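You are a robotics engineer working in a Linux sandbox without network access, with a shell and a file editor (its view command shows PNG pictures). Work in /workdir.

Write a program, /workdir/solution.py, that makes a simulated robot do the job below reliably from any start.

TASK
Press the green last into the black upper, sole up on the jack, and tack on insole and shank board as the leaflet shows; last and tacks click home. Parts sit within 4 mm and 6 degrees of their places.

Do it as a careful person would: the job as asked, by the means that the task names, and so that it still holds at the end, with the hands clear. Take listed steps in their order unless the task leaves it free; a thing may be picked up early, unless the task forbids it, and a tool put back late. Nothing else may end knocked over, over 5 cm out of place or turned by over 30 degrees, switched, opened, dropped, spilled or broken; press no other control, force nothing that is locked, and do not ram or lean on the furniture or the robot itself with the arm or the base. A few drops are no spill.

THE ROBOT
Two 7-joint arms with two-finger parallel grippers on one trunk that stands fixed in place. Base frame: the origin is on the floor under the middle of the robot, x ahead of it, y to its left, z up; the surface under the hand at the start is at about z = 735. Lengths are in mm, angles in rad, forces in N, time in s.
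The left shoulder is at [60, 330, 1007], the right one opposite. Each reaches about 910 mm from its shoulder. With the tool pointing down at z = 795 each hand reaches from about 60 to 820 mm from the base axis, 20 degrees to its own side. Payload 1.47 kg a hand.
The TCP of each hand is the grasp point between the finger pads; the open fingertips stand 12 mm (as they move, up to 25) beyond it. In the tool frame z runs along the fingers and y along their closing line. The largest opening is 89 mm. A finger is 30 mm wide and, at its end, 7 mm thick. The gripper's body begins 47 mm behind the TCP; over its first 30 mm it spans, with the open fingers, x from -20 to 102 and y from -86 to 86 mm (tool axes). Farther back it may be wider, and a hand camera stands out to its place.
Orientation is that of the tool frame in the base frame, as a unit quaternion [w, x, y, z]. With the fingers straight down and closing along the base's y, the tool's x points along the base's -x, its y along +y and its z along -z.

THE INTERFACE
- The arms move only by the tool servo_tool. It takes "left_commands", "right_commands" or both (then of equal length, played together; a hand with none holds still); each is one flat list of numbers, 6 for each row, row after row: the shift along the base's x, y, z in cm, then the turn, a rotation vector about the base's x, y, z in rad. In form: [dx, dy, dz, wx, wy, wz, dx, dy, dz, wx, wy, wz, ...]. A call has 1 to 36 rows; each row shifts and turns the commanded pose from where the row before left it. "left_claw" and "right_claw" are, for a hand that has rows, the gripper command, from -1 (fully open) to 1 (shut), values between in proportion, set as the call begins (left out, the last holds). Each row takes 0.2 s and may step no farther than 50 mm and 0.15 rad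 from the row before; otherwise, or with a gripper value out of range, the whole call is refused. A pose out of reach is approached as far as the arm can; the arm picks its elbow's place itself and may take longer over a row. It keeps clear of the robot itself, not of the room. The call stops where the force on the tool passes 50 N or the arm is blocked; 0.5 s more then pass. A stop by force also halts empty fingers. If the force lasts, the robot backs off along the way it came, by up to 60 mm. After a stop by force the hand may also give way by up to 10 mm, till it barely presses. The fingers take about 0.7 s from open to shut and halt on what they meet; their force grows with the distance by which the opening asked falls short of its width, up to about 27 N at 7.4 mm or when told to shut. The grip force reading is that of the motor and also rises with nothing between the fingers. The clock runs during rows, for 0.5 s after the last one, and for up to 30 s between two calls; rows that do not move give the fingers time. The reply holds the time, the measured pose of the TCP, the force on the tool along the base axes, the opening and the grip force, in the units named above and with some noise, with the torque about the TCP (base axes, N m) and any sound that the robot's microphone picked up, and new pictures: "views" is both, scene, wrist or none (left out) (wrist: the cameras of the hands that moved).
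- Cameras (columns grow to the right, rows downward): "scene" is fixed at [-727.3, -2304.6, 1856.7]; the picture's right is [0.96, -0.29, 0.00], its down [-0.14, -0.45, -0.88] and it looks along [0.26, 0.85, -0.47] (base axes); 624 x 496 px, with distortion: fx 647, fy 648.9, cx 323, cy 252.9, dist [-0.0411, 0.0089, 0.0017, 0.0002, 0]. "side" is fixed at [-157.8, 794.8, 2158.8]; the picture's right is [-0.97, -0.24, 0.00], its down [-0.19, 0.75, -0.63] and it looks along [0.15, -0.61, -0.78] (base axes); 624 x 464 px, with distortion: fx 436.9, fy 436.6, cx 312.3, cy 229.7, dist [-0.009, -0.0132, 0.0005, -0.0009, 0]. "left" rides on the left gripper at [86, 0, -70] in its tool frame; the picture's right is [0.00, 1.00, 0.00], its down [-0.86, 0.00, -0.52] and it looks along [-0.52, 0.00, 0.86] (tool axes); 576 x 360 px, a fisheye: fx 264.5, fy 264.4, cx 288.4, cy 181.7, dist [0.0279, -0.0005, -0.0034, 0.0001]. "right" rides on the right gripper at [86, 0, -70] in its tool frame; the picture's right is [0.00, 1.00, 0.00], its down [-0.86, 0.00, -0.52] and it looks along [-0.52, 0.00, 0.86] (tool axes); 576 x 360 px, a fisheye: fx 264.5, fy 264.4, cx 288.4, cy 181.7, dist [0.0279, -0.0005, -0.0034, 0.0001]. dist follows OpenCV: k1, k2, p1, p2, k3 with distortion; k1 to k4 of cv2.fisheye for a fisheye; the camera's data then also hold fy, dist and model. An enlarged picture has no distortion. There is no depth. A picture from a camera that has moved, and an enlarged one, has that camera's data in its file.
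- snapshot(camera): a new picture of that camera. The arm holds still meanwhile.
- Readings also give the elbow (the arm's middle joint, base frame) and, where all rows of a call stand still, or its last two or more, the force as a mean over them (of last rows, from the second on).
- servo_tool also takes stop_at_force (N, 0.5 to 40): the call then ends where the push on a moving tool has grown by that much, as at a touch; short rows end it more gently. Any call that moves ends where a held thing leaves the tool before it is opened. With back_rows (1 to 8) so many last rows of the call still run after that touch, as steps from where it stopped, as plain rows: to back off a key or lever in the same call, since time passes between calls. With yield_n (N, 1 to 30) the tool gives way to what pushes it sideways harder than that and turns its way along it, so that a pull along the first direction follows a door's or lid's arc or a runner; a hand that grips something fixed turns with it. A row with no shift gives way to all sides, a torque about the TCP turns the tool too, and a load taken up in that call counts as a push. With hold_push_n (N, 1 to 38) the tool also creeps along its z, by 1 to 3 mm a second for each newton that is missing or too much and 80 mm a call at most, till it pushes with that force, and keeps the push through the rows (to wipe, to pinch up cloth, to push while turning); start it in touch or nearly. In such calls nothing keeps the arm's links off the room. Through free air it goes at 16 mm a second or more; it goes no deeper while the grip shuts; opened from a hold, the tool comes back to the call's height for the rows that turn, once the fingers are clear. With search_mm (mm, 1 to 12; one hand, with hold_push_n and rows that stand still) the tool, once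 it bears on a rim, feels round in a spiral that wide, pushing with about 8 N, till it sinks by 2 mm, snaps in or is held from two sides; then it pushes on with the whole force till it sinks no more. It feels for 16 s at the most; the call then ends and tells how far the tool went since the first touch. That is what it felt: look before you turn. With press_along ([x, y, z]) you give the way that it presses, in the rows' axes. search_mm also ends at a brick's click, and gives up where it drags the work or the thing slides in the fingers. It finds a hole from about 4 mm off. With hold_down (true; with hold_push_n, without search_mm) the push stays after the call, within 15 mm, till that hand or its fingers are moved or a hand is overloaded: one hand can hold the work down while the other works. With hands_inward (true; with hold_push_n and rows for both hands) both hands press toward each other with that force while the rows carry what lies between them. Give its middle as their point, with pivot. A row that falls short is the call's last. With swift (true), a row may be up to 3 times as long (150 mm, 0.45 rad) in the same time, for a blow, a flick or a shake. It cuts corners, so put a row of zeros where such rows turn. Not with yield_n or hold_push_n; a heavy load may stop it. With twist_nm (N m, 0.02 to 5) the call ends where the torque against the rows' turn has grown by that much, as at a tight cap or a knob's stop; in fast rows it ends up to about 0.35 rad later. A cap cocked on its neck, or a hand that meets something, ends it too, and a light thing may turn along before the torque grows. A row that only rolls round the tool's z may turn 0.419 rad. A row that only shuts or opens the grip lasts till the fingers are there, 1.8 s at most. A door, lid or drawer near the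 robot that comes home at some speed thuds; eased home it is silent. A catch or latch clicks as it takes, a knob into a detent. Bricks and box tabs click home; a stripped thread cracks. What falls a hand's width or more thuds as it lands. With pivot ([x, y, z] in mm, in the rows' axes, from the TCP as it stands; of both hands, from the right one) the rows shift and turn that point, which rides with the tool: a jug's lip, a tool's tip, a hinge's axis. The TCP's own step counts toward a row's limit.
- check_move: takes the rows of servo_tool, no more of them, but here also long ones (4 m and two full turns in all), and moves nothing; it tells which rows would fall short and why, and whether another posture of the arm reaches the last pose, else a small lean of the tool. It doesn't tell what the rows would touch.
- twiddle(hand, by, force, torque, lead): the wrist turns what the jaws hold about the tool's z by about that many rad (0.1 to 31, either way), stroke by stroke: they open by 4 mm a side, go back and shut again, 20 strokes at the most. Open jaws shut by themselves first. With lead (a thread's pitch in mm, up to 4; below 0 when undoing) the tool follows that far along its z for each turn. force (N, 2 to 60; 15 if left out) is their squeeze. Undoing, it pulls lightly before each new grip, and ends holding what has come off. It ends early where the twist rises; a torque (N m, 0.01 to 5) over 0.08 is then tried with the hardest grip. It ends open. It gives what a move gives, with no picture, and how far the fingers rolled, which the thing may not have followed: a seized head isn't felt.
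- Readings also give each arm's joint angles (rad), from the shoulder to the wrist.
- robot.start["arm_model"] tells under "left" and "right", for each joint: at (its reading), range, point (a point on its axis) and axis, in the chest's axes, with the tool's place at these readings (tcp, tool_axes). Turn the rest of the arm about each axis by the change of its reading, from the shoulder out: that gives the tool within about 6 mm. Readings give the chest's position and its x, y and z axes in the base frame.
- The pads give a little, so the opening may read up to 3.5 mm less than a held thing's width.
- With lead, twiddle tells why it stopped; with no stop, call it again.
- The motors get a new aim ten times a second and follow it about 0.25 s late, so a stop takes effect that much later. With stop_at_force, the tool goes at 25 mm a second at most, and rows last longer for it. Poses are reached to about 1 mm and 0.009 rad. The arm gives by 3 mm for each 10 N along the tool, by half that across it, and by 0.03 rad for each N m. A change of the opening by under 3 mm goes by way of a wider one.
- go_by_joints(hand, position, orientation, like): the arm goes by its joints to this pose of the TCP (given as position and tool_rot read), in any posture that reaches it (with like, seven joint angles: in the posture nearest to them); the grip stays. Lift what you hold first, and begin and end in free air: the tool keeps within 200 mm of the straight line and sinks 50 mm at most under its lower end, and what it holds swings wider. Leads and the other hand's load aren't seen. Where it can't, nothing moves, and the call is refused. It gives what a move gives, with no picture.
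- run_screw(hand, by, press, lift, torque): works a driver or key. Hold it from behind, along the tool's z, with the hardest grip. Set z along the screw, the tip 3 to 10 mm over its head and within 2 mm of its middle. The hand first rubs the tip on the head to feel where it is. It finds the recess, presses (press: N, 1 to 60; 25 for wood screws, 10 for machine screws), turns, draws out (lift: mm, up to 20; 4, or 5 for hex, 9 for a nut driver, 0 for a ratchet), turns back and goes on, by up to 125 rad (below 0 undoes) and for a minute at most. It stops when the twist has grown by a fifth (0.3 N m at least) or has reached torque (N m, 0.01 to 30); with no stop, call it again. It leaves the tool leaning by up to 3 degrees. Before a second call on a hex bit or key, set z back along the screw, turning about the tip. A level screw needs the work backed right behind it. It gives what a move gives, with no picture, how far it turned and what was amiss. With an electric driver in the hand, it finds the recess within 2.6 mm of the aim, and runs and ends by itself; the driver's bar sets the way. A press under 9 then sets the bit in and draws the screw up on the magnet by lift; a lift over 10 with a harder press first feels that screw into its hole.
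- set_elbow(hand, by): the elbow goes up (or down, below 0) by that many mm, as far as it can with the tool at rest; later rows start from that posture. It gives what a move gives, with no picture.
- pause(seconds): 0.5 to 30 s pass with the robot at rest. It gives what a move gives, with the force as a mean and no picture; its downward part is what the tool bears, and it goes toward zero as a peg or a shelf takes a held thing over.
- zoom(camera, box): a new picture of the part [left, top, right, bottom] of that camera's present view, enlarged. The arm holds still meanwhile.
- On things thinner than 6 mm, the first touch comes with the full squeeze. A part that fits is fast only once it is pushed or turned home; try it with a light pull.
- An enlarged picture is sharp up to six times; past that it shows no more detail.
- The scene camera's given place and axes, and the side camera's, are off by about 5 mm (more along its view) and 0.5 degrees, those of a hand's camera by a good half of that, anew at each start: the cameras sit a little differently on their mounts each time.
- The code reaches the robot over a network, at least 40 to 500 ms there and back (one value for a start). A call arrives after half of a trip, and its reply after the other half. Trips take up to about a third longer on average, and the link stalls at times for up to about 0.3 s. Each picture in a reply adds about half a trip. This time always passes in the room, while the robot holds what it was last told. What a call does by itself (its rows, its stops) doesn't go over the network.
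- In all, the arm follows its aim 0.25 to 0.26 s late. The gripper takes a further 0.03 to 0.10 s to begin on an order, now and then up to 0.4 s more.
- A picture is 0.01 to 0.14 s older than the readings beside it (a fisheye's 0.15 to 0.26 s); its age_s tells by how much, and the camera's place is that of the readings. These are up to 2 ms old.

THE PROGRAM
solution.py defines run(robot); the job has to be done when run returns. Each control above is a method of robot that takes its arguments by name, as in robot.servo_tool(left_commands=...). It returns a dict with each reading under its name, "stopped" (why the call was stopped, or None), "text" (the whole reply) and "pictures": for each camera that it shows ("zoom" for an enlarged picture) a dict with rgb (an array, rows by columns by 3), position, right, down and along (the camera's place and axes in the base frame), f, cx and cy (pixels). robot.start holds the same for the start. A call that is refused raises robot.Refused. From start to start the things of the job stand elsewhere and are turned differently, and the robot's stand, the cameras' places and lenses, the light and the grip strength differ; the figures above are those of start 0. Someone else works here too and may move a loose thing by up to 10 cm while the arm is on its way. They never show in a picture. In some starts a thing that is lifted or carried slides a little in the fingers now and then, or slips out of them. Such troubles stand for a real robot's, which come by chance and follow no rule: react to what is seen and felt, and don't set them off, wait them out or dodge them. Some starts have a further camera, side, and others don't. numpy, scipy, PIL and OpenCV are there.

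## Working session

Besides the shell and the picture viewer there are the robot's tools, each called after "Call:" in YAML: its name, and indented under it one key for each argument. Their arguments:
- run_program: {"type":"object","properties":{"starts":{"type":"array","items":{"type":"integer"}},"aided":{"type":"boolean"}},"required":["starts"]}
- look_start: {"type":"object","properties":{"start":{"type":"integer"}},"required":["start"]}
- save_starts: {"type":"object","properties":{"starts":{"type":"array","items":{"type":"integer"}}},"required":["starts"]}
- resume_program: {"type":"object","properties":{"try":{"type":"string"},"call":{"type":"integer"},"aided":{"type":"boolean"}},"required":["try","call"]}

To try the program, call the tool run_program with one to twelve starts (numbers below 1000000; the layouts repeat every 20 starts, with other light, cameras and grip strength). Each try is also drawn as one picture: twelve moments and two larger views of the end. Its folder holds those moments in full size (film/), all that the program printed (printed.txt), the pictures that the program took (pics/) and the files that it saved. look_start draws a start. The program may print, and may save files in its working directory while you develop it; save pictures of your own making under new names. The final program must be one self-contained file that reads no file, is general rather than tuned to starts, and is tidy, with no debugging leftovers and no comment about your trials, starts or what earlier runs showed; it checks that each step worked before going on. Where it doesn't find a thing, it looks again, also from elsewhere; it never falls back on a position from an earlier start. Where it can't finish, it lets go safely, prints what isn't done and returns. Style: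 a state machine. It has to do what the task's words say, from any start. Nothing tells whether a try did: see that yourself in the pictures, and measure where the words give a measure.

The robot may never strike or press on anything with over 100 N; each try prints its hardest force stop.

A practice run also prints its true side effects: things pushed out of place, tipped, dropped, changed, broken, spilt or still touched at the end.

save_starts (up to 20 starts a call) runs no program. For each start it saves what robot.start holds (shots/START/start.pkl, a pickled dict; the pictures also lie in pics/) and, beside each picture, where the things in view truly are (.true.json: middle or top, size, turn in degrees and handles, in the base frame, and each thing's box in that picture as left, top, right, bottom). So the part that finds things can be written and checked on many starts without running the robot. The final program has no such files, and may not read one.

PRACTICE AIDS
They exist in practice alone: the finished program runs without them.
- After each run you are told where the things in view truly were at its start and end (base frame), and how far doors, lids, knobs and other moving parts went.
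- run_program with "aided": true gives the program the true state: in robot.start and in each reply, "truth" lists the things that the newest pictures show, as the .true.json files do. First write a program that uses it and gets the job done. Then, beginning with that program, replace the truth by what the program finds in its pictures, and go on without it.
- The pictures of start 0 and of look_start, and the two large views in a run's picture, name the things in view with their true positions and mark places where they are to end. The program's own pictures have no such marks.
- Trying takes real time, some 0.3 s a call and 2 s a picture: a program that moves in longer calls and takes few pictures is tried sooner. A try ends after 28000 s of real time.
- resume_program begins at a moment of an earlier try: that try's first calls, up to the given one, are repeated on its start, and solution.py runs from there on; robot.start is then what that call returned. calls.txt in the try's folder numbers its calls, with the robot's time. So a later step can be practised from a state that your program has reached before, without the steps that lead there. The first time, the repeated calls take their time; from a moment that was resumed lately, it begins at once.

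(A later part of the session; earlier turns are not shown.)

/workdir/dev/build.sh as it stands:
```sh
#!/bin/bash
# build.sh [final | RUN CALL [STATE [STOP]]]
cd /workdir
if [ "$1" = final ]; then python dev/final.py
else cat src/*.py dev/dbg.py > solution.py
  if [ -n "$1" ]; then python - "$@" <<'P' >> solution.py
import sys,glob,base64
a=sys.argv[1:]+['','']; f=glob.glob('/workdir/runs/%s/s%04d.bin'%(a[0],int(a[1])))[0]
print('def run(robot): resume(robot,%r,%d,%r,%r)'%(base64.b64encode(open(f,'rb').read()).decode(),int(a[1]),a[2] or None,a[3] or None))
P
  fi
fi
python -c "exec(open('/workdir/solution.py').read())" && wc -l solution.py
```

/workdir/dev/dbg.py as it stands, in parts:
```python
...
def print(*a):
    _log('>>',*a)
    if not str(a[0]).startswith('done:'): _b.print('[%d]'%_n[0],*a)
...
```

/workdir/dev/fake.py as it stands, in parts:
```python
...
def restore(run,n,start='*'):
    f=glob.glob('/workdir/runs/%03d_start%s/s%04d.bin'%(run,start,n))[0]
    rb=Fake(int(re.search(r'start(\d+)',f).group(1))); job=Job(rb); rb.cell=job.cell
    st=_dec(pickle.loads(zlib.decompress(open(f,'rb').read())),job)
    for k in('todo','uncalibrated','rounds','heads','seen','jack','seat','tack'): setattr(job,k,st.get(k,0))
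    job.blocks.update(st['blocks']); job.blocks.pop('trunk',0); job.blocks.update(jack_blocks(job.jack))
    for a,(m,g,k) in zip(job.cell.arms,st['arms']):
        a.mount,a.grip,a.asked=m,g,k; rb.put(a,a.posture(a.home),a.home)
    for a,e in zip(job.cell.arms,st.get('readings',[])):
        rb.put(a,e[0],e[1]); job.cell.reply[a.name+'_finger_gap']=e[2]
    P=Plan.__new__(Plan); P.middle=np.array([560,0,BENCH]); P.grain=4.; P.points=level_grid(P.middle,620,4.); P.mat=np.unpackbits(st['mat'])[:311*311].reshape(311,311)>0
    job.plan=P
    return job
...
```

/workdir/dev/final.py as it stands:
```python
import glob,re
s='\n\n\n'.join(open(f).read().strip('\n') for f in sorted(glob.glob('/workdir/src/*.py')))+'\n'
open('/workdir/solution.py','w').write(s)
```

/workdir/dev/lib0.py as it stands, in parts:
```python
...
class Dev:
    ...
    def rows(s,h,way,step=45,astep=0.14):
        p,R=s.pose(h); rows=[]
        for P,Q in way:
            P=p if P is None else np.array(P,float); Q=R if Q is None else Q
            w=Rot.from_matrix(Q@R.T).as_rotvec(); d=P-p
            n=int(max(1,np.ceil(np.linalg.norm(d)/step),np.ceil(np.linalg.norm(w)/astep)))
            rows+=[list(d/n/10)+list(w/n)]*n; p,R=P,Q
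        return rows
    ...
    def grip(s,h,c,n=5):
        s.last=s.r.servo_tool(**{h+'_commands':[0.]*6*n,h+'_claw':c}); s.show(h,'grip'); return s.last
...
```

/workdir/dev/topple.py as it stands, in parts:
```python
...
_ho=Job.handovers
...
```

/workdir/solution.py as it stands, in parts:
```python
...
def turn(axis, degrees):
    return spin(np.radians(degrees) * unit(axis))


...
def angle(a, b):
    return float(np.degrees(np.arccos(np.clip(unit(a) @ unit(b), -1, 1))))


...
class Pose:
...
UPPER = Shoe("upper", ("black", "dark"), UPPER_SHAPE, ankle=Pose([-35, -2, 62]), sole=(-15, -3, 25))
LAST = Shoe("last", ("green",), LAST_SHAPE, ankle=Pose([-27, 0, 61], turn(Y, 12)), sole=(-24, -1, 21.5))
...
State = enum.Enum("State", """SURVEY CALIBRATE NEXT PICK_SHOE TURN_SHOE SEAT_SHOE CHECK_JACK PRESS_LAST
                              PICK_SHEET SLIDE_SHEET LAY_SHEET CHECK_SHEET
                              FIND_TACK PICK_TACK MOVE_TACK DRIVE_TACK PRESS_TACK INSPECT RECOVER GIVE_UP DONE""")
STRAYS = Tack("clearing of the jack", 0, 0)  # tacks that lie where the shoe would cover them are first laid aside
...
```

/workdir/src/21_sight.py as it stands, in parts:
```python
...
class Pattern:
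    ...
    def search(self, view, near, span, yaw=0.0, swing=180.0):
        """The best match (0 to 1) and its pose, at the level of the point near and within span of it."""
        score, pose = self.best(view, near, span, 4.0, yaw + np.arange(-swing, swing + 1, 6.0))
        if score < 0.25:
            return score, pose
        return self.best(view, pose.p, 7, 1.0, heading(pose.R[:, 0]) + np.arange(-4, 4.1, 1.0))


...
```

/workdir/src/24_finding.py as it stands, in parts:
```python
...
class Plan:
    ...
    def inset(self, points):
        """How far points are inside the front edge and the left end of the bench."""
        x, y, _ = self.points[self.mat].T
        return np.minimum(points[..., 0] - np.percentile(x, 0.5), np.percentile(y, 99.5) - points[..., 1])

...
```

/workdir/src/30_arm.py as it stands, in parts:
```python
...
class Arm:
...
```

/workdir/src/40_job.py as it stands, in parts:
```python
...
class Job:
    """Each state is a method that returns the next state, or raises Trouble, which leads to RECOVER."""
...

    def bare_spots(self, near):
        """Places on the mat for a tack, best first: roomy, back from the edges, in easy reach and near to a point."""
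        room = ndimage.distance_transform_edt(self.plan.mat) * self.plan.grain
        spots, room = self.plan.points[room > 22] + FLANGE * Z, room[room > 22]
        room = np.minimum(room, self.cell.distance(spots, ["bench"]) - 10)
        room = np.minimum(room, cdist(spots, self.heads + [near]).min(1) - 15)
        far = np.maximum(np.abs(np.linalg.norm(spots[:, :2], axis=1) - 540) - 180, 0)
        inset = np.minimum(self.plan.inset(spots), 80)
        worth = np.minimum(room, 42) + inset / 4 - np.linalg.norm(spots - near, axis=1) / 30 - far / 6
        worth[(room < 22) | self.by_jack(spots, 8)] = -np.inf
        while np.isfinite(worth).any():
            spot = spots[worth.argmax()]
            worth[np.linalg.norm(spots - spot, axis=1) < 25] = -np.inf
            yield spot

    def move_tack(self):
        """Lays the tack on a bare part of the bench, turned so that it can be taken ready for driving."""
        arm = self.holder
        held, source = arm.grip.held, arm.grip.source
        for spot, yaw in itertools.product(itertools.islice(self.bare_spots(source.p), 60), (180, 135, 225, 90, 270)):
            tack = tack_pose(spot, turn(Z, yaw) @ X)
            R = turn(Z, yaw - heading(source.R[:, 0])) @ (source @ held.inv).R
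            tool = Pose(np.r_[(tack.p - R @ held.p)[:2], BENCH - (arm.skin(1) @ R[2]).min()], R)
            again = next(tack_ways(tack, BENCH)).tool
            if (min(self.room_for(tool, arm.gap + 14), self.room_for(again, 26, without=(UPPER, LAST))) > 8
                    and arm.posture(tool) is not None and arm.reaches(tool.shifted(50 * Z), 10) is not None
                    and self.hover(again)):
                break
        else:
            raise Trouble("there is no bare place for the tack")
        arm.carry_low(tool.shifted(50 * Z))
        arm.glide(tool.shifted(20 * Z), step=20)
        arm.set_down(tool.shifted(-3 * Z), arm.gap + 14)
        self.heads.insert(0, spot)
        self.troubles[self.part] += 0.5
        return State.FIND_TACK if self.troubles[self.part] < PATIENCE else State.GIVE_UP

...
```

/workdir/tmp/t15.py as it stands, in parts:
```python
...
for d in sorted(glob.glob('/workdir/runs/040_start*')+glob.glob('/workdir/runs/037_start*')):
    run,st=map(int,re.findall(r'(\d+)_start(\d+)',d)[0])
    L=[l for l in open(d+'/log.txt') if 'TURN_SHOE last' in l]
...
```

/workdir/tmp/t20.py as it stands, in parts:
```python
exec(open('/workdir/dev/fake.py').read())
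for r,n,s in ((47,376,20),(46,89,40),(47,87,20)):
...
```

```bash
cd /workdir && cat > tmp/t21.py <<'E'
exec(open('/workdir/dev/fake.py').read())
import inspect,os
src=open('/workdir/src/40_job.py').read()
i=src.index('    def bare_spots'); k=src.index('    def move_tack')
import textwrap
body=textwrap.dedent(src[i:k])
seen=set()
for f in sorted(glob.glob('/workdir/runs/04[0-7]_start*/log.txt'))+sorted(glob.glob('/workdir/runs/03[5-9]_start*/log.txt')):
    r,s=map(int,re.search(r'(\d+)_start(\d+)',f).groups())
    for l in open(f):
        m=re.match(r'(\d+) t\d+ MOVE_TACK clearing',l)
        if not m or not os.path.exists(os.path.dirname(f)+'/s%04d.bin'%int(m.group(1))): continue
        n=int(m.group(1))
        if (s%20,n//25) in seen: continue
        seen.add((s%20,n//25)); out=[]
        for w in ('inset / 4','inset / 2'):
            exec(body.replace('inset / 4',w)); Job.bare_spots=bare_spots
            try: j=restore(r,n,s)
            except Exception as e: print(r,s,e); break
            a=j.holder; p0=a.grip.source.p; rows=[]
            _p=Arm.play
            def play(self,poses,**k):
                if poses: rows.append((len(poses),poses[-1].p[2]))
                return _p(self,poses,**k)
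            Arm.play=play
            try: j.move_tack(); out.append('%s in %.0f rows %d top %.0f'%(j.heads[0][:2],j.plan.inset(j.heads[0]),max(x for x,_ in rows),max(z for _,z in rows[:-1])))
            except Exception as e: out.append(str(e))
            Arm.play=_p
        else: print(r,s,s%20,n,p0[:2].round(),'in %.0f'%j.plan.inset(p0),' | '.join(out))
E
timeout 250 python tmp/t21.py
```

```text
40 320 0 86 [499.  73.] in 55 [504. 212.] in 60 rows 8 top 865 | [504. 212.] in 60 rows 8 top 865
42 325 5 88 [556.  90.] in 264 [680. -96.] in 388 rows 17 top 818 | [680. -96.] in 388 rows 17 top 818
42 326 6 90 [426.  47.] in 186 [ 488. -188.] in 248 rows 12 top 818 | [ 488. -188.] in 248 rows 12 top 818
47 10 10 88 [295. 135.] in 55 [588. 212.] in 228 rows 20 top 867 | [588. 212.] in 228 rows 20 top 867
36 119 19 89 [284.  57.] in 44 [ 448. -188.] in 208 rows 14 top 918 | [ 448. -188.] in 208 rows 14 top 918
36 95 15 88 [312.  15.] in 64 [328. 164.] in 80 rows 31 top 908 | [328. 164.] in 80 rows 31 top 908
```

```bash
cd /workdir && cat runs/048_start48/log.txt | head -20; cat dev/topple.py; grep -h "offer\|topple" runs/046_*/log.txt | sort | uniq -c
```

```text
260 t511 LAY_SHEET shank board
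   [270] fit_holes n4 [412.6 205.7 882.1] r[-0.   0.3  0.1] miss [0.1 0.1 0.2 0.1]
   [278] fit_holes n4 [411.3 205.3 869.5] r[0.1 0.2 0. ] miss [0.2 0.2 0.3 0.2]
282 t537 CHECK_SHEET shank board
   [289] fit_holes n4 [410.7 205.3 859.4] r[ 0.   3.1 -0.1] miss [0.1 0.1 0.1 0. ]
>> done: shank board
   truth shank board [361.0, 206.0, 861.0] 0.0 3

# ---- practice: lay each shoe on its side once
_ls=Job.lift_shoe; _toppled=set()
def _topple(self,arm):
    _ls(self,arm)
    if self.part in _toppled: return
    _toppled.add(self.part)
    s=(1 if int(abs(self.cell.robot.start['left_position'][0])*10)%2 else -1)*(1 if self.part is UPPER else -1)
    for roll,z,y in itertools.product((55,45),(82,95,110),(190,215,230) if s>0 else (200,)):
        goal=Pose([arm.pose.p[0],self.jack.p[1]+y,BENCH+z],turn(X,s*roll)@arm.pose.R)
        pts=goal@hand_points(89)
        if arm.posture(goal) is not None and self.cell.distance(pts,['bench']).min()>12: break
    else: return _log('no topple')
    arm.glide(goal.shifted(70*Z),step=20,swing=.08); arm.feel(goal,4,step=8)
    arm.release(OPEN); self.cell.call('pause',seconds=1); arm.play(arm.line((arm.pose@Pose(-30*Z)).shifted(70*Z),step=20))
    raise Trouble('practice topple %d'%s)
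Job.lift_shoe=_topple
_ho=Job.handovers
def _hol(self,giver,shoe):
    for o,g in _ho(self,giver,shoe):
        print('offer',shoe.name,np.round(o@shoe.solid.middle-self.jack.p),'roll %.0f'%angle(o.R[:,2],-Z)); yield o,g
Job.handovers=_hol
Job.pick_sheet=lambda self: State.DONE
PATIENCE=5
      6 >> PICK_SHOE: practice topple -1
     10 >> PICK_SHOE: practice topple 1
      9 >> offer last [  0. 140. 230.] roll 90
      1 >> offer upper [  0. 140. 230.] roll 40
      2 >> offer upper [  0. 140. 230.] roll 90
      1 >> offer upper [ -0.  80. 230.] roll 40
      1 >> offer upper [ -0. 140. 230.] roll 90
      2 >> offer upper [ 50. 140. 230.] roll 40
      3 no topple
```

```bash
cd /workdir && python - <<'E'
s=open('dev/topple.py').read()
s=s.replace("if self.part in _toppled: return","if self.part in _toppled or self.part is UPPER: return")
s=s[:s.index('_ho=Job.handovers')]+'''_ho=Job.handovers
def _hol(self,giver,shoe):
    some=list(itertools.islice(_ho(self,giver,shoe),12 if shoe is LAST else self.offers))
    for o,g in sorted(some,key=lambda h: shoe is LAST and abs(angle(h[0].R[:,2],-Z)-90)<5):
        print('offer',shoe.name,np.round(o@shoe.solid.middle-self.jack.p),'roll %.0f'%angle(o.R[:,2],-Z)); yield o,g
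Job.handovers=_hol
_psh=Job.pick_sheet
def _slid(self):
    r=_psh(self); arm=self.holder; slide,swing=np.random.choice([-22,-14,14,22]),np.random.choice([-4,0,4])
    arm.grip=arm.grip._replace(held=arm.grip.held@Pose(-53*X,turn(Y,swing))@Pose((slide+53)*X)); print('practice slide',slide,swing)
    return r
Job.pick_sheet=_slid
_ft=Job.find_tack
Job.find_tack=lambda self: _ft(self) if self.part is STRAYS else State.DONE
PATIENCE=4
np.random.seed(int(_tm.time()*1000+_os.getpid())%2**31)
'''
open('dev/topple2.py','w').write(s)
E
dev/build.sh && cat dev/topple2.py >> solution.py && python -c "exec(open('/workdir/solution.py').read()); print('ok')"
```

```text
2394 solution.py
[0] ok
```

Call:
run_program:
  starts: [48,28,3,13,14,17]
  aided: true

```text
start 48: the program ran to its end; ended at 850 s after 437 calls; force stops 0; side effects: none; picture: runs/049_start48/film.png
truly, at the start (base frame, mm): moulded upper middle [355.0, 344.0, 773.0], turned 1.0 degrees; punched insole middle [417.0, 56.0, 750.0], turned 1.0 degrees; shank board middle [364.0, -35.0, 750.0], turned 1.0 degrees; tack-holed last middle [389.0, 461.0, 777.0], turned -2.0 degrees; insole tack middle [245.0, -25.0, 741.0], turned 164.0 degrees; insole tack middle [407.0, -104.0, 757.0], turned 92.0 degrees; insole tack middle [594.0, -104.0, 741.0], turned -120.0 degrees; tack block middle [407.0, -104.0, 746.0], turned -88.0 degrees; cork filler middle [435.0, -188.0, 751.0], turned 0.0 degrees; steel shank strip middle [310.0, -188.0, 750.0], turned 0.0 degrees; ribbed heel tip middle [348.0, -275.0, 753.0], turned -90.0 degrees; tan lift middle [424.0, -275.0, 752.0], turned 0.0 degrees; insole rest middle [417.0, 21.0, 742.0], turned -89.0 degrees; chestnut lift middle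 [270.0, -275.0, 752.0], turned 0.0 degrees; soling parts board middle [385.0, -290.0, 742.0], turned -90.0 degrees; dark lift middle [502.0, -275.0, 752.0], turned 0.0 degrees
truly, at the end (base frame, mm): moulded upper middle [409.0, 205.0, 820.0], turned 0.0 degrees; punched insole middle [411.0, 205.0, 861.0], turned 0.0 degrees; shank board middle [361.0, 206.0, 864.0], turned 0.0 degrees; tack-holed last middle [409.0, 205.0, 817.0], turned 0.0 degrees; insole tack middle [245.0, -25.0, 741.0], turned 164.0 degrees; insole tack middle [407.0, -104.0, 757.0], turned 92.0 degrees; insole tack middle [594.0, -104.0, 741.0], turned -120.0 degrees; insole rest middle [417.0, 21.0, 742.0], turned -89.0 degrees; lasting leaflet middle [676.0, 151.0, 868.0], turned -87.0 degrees; tack block middle [407.0, -104.0, 746.0], turned -88.0 degrees; cork filler middle [435.0, -188.0, 751.0], turned 0.0 degrees; steel shank strip middle [310.0, -188.0, 750.0], turned 0.0 degrees
[93] offer upper [  0. 140. 230.] roll 90
[150] PICK_SHOE: practice topple -1
[205] offer last [  0. 140. 230.] roll 90
[207] TURN_SHOE: the left arm was stopped on its way (stopped in row 11 (left hand): the held thing left the tool; the commanded pose is now the measured one)
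[264] offer last [  0. 140. 230.] roll 90
[325] PICK_SHEET: the right arm did not get where it should (stopped in row 7 (right hand): the held thing left the tool; the commanded pose is now the measured one)
[365] practice slide 14 -4
[409] practice slide 22 4

start 28: the program ran to its end; ended at 644 s after 385 calls; force stops 0; side effects: none; picture: runs/049_start28/film.png
truly, at the start (base frame, mm): moulded upper middle [355.0, 344.0, 773.0], turned 1.0 degrees; punched insole middle [417.0, 56.0, 750.0], turned 1.0 degrees; shank board middle [364.0, -35.0, 750.0], turned 1.0 degrees; tack-holed last middle [389.0, 461.0, 777.0], turned -2.0 degrees; insole tack middle [245.0, -25.0, 741.0], turned 165.0 degrees; insole tack middle [407.0, -104.0, 757.0], turned 92.0 degrees; insole tack middle [594.0, -104.0, 741.0], turned -119.0 degrees; lasting leaflet middle [676.0, 151.0, 868.0], turned -87.0 degrees; tack block middle [407.0, -104.0, 746.0], turned -88.0 degrees; insole rest middle [417.0, 22.0, 742.0], turned -89.0 degrees; cork filler middle [435.0, -188.0, 751.0], turned 0.0 degrees; steel shank strip middle [310.0, -188.0, 750.0], turned 0.0 degrees; ribbed heel tip middle [348.0, -275.0, 753.0], turned -90.0 degrees; tan lift middle [424.0, -275.0, 752.0], turned 0.0 degrees; chestnut lift middle [270.0, -275.0, 752.0], turned 0.0 degrees; dark lift middle [502.0, -275.0, 752.0], turned 0.0 degrees
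truly, at the end (base frame, mm): moulded upper middle [410.0, 205.0, 821.0], turned 0.0 degrees; punched insole middle [411.0, 205.0, 861.0], turned 0.0 degrees; shank board middle [362.0, 206.0, 864.0], turned 0.0 degrees; tack-holed last middle [410.0, 205.0, 817.0], turned 0.0 degrees; insole tack middle [245.0, -25.0, 741.0], turned 165.0 degrees; insole tack middle [407.0, -104.0, 757.0], turned 92.0 degrees; insole tack middle [594.0, -104.0, 741.0], turned -119.0 degrees; insole rest middle [417.0, 22.0, 742.0], turned -89.0 degrees; lasting leaflet middle [676.0, 151.0, 868.0], turned -87.0 degrees; tack block middle [407.0, -104.0, 746.0], turned -88.0 degrees
[92] offer upper [  0. 140. 230.] roll 90
[149] PICK_SHOE: practice topple -1
[198] PICK_SHOE: the last has been moved
[254] offer last [  0. 140. 230.] roll 90
[312] practice slide -14 4
[355] practice slide -14 4

start 3: the program ran to its end; ended at 651 s after 361 calls; force stops 0; side effects: none; picture: runs/049_start3/film.png
truly, at the start (base frame, mm): moulded upper middle [555.0, 139.0, 773.0], turned -1.0 degrees; punched insole middle [508.0, -123.0, 750.0], turned 2.0 degrees; shank board middle [456.0, -215.0, 750.0], turned 2.0 degrees; tack-holed last middle [547.0, 260.0, 777.0], turned -1.0 degrees; insole tack middle [423.0, -282.0, 741.0], turned 35.0 degrees; insole tack middle [613.0, -308.0, 741.0], turned 162.0 degrees; insole tack middle [657.0, -289.0, 741.0], turned 63.0 degrees; steel shank strip middle [460.0, -388.0, 750.0], turned 0.0 degrees; tack block middle [530.0, -300.0, 746.0], turned -90.0 degrees; chestnut lift middle [420.0, -475.0, 752.0], turned 0.0 degrees; insole rest middle [509.0, -158.0, 742.0], turned -88.0 degrees; cork filler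 middle [585.0, -388.0, 751.0], turned 0.0 degrees; ribbed heel tip middle [498.0, -475.0, 753.0], turned -90.0 degrees; tan lift middle [574.0, -475.0, 752.0], turned 0.0 degrees; soling parts board middle [535.0, -490.0, 742.0], turned -90.0 degrees
truly, at the end (base frame, mm): moulded upper middle [560.0, 6.0, 821.0], turned 0.0 degrees; punched insole middle [561.0, 5.0, 861.0], turned 0.0 degrees; shank board middle [512.0, 6.0, 864.0], turned 0.0 degrees; tack-holed last middle [560.0, 6.0, 817.0], turned 0.0 degrees; insole tack middle [423.0, -282.0, 741.0], turned 35.0 degrees; insole tack middle [613.0, -308.0, 741.0], turned 162.0 degrees; insole tack middle [657.0, -289.0, 741.0], turned 63.0 degrees; insole rest middle [509.0, -158.0, 742.0], turned -88.0 degrees; lasting leaflet middle [827.0, -95.0, 868.0], turned -96.0 degrees; tack block middle [530.0, -300.0, 746.0], turned -90.0 degrees; cork filler middle [585.0, -388.0, 751.0], turned 0.0 degrees; steel shank strip middle [460.0, -388.0, 750.0], turned 0.0 degrees
[83] PICK_SHOE: the upper has been moved
[128] offer upper [  0. 140. 230.] roll 90
[188] PICK_SHOE: practice topple 1
[244] offer last [  0. 140. 230.] roll 90
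[297] practice slide -14 -4
[338] practice slide -22 0

start 13: the program ran to its end; ended at 562 s after 333 calls; force stops 0; side effects: none; picture: runs/049_start13/film.png
truly, at the start (base frame, mm): moulded upper middle [413.0, 282.0, 773.0], turned 1.0 degrees; punched insole middle [409.0, 21.0, 750.0], turned 4.0 degrees; shank board middle [361.0, -72.0, 750.0], turned 4.0 degrees; tack-holed last middle [358.0, 407.0, 777.0], turned -2.0 degrees; insole tack middle [229.0, -108.0, 741.0], turned 99.0 degrees; insole tack middle [379.0, -142.0, 757.0], turned 91.0 degrees; insole tack middle [598.0, -73.0, 741.0], turned -168.0 degrees; tack block middle [379.0, -142.0, 746.0], turned -89.0 degrees; cork filler middle [435.0, -238.0, 751.0], turned 0.0 degrees; insole rest middle [412.0, -13.0, 742.0], turned -86.0 degrees; steel shank strip middle [310.0, -238.0, 750.0], turned 0.0 degrees; tan lift middle [424.0, -325.0, 752.0], turned 0.0 degrees; dark lift middle [502.0, -325.0, 752.0], turned 0.0 degrees; ribbed heel tip middle [348.0, -325.0, 753.0], turned -90.0 degrees; soling parts board middle [385.0, -340.0, 742.0], turned -90.0 degrees; lasting leaflet middle [679.0, 214.0, 868.0], turned -86.0 degrees
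truly, at the end (base frame, mm): moulded upper middle [410.0, 156.0, 820.0], turned 1.0 degrees; punched insole middle [410.0, 157.0, 861.0], turned 1.0 degrees; shank board middle [361.0, 155.0, 864.0], turned 1.0 degrees; tack-holed last middle [410.0, 156.0, 817.0], turned 0.0 degrees; insole tack middle [229.0, -108.0, 741.0], turned 99.0 degrees; insole tack middle [379.0, -142.0, 757.0], turned 91.0 degrees; insole tack middle [598.0, -73.0, 741.0], turned -168.0 degrees; insole rest middle [412.0, -13.0, 742.0], turned -86.0 degrees; lasting leaflet middle [679.0, 214.0, 868.0], turned -86.0 degrees; tack block middle [379.0, -142.0, 746.0], turned -89.0 degrees
[88] offer upper [ -0. 140. 230.] roll 90
[148] PICK_SHOE: practice topple -1
[204] offer last [  0. 140. 230.] roll 90
[264] practice slide 14 -4
[310] practice slide -22 4

start 14: the program ran to its end; ended at 614 s after 373 calls; force stops 0; side effects: none; picture: runs/049_start14/film.png
truly, at the start (base frame, mm): moulded upper middle [444.0, 141.0, 773.0], turned 2.0 degrees; punched insole middle [407.0, -115.0, 750.0], turned 0.0 degrees; shank board middle [352.0, -204.0, 750.0], turned 0.0 degrees; tack-holed last middle [486.0, 262.0, 777.0], turned 1.0 degrees; insole tack middle [352.0, -287.0, 741.0], turned 23.0 degrees; insole tack middle [441.0, -302.0, 757.0], turned 96.0 degrees; insole tack middle [602.0, -183.0, 741.0], turned -35.0 degrees; tack block middle [441.0, -302.0, 746.0], turned -84.0 degrees; cork filler middle [485.0, -388.0, 751.0], turned 0.0 degrees; steel shank strip middle [360.0, -388.0, 750.0], turned 0.0 degrees; insole rest middle [407.0, -150.0, 742.0], turned -90.0 degrees; lasting leaflet middle [749.0, 85.0, 868.0], turned -93.0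 degrees; ribbed heel tip middle [398.0, -475.0, 753.0], turned -90.0 degrees; tan lift middle [474.0, -475.0, 752.0], turned 0.0 degrees; chestnut lift middle [320.0, -475.0, 752.0], turned 0.0 degrees; soling parts board middle [435.0, -490.0, 742.0], turned -90.0 degrees
truly, at the end (base frame, mm): moulded upper middle [459.0, 6.0, 820.0], turned 1.0 degrees; punched insole middle [460.0, 6.0, 861.0], turned 0.0 degrees; shank board middle [411.0, 6.0, 864.0], turned 0.0 degrees; tack-holed last middle [459.0, 6.0, 817.0], turned 1.0 degrees; insole tack middle [352.0, -287.0, 741.0], turned 23.0 degrees; insole tack middle [441.0, -302.0, 757.0], turned 96.0 degrees; insole tack middle [602.0, -183.0, 741.0], turned -35.0 degrees; insole rest middle [407.0, -150.0, 742.0], turned -90.0 degrees; lasting leaflet middle [749.0, 85.0, 868.0], turned -93.0 degrees; tack block middle [441.0, -302.0, 746.0], turned -84.0 degrees
[88] offer upper [  0. 140. 230.] roll 90
[90] TURN_SHOE: the left arm was stopped on its way (stopped in row 17 (left hand): the held thing left the tool; the commanded pose is now the measured one)
[138] offer upper [  0. 140. 230.] roll 90
[197] PICK_SHOE: practice topple -1
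[250] offer last [  0. 140. 230.] roll 90
[309] practice slide 22 0
[349] practice slide 14 -4

start 17: the program ran to its end; ended at 683 s after 413 calls; force stops 0; side effects: none; picture: runs/049_start17/film.png
truly, at the start (base frame, mm): moulded upper middle [347.0, 342.0, 773.0], turned 0.0 degrees; punched insole middle [421.0, 61.0, 750.0], turned 0.0 degrees; shank board middle [367.0, -29.0, 750.0], turned 0.0 degrees; tack-holed last middle [380.0, 472.0, 777.0], turned 0.0 degrees; insole tack middle [241.0, -77.0, 741.0], turned 65.0 degrees; insole tack middle [375.0, -93.0, 757.0], turned 90.0 degrees; insole tack middle [481.0, -103.0, 741.0], turned -162.0 degrees; tack block middle [375.0, -93.0, 746.0], turned -90.0 degrees; cork filler middle [435.0, -188.0, 751.0], turned 0.0 degrees; insole rest middle [421.0, 26.0, 742.0], turned -90.0 degrees; steel shank strip middle [310.0, -188.0, 750.0], turned 0.0 degrees; lasting leaflet middle [697.0, 243.0, 868.0], turned -98.0 degrees; ribbed heel tip middle [348.0, -275.0, 753.0], turned -90.0 degrees; tan lift middle [424.0, -275.0, 752.0], turned 0.0 degrees; chestnut lift middle [270.0, -275.0, 752.0], turned 0.0 degrees; dark lift middle [502.0, -275.0, 752.0], turned 0.0 degrees
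truly, at the end (base frame, mm): moulded upper middle [410.0, 205.0, 821.0], turned 0.0 degrees; punched insole middle [410.0, 205.0, 861.0], turned 0.0 degrees; shank board middle [360.0, 205.0, 864.0], turned -1.0 degrees; tack-holed last middle [410.0, 205.0, 817.0], turned 0.0 degrees; insole tack middle [241.0, -77.0, 741.0], turned 65.0 degrees; insole tack middle [375.0, -94.0, 757.0], turned 91.0 degrees; insole tack middle [481.0, -103.0, 741.0], turned -162.0 degrees; insole rest middle [421.0, 26.0, 742.0], turned -90.0 degrees; tack block middle [375.0, -94.0, 746.0], turned -89.0 degrees; lasting leaflet middle [697.0, 243.0, 868.0], turned -98.0 degrees; cork filler middle [435.0, -188.0, 751.0], turned 0.0 degrees; steel shank strip middle [310.0, -188.0, 750.0], turned 0.0 degrees
[91] offer upper [ -0. 140. 230.] roll 90
[148] PICK_SHOE: practice topple 1
[204] offer last [  0. 140. 230.] roll 90
[206] TURN_SHOE: the left arm was stopped on its way (stopped in row 9 (left hand): the held thing left the tool; the commanded pose is now the measured one)
[263] offer last [  0. 140. 230.] roll 90
[322] practice slide 22 -4
[384] practice slide -22 -4
```

```bash
cd /workdir && dev/build.sh final && awk 'length>120' solution.py; grep -n "practice\|_log\|pickle\|open(\|truth" solution.py; python -m pyflakes solution.py 2>&1 | head; sed -n 1,40p solution.py; cp solution.py bak/solution_050.py; rm -rf bak/src_050; cp -r src bak/src_050
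```

```text
2272 solution.py
python3.13: No module named pyflakes
"""Lasts a shoe: the upper goes sole up on the jack, the last into it, and insole and shank board are tacked on.

Everything is found with the two hand cameras. The work is a state machine, Job, at the end of the file.
"""

import collections
import contextlib
import enum
import functools
import itertools

import cv2
import numpy as np
from scipy import ndimage
from scipy.interpolate import PchipInterpolator
from scipy.spatial import cKDTree
from scipy.spatial.distance import cdist
from scipy.spatial.transform import Rotation

# ---------------------------------------------------------------- geometry (mm, base frame)

X, Y, Z = np.eye(3)
DOWNWARD = np.diag([1.0, -1.0, -1.0])  # for a hand: fingers down, closing along y, the camera on the far side


def first(pair):
    return pair[0]


def unit(v):
    v = np.asarray(v, float)
    return v / np.maximum(np.linalg.norm(v, axis=-1, keepdims=True), 1e-12)


def spin(vector):
    return Rotation.from_rotvec(vector).as_matrix()


def turn(axis, degrees):
    return spin(np.radians(degrees) * unit(axis))
```

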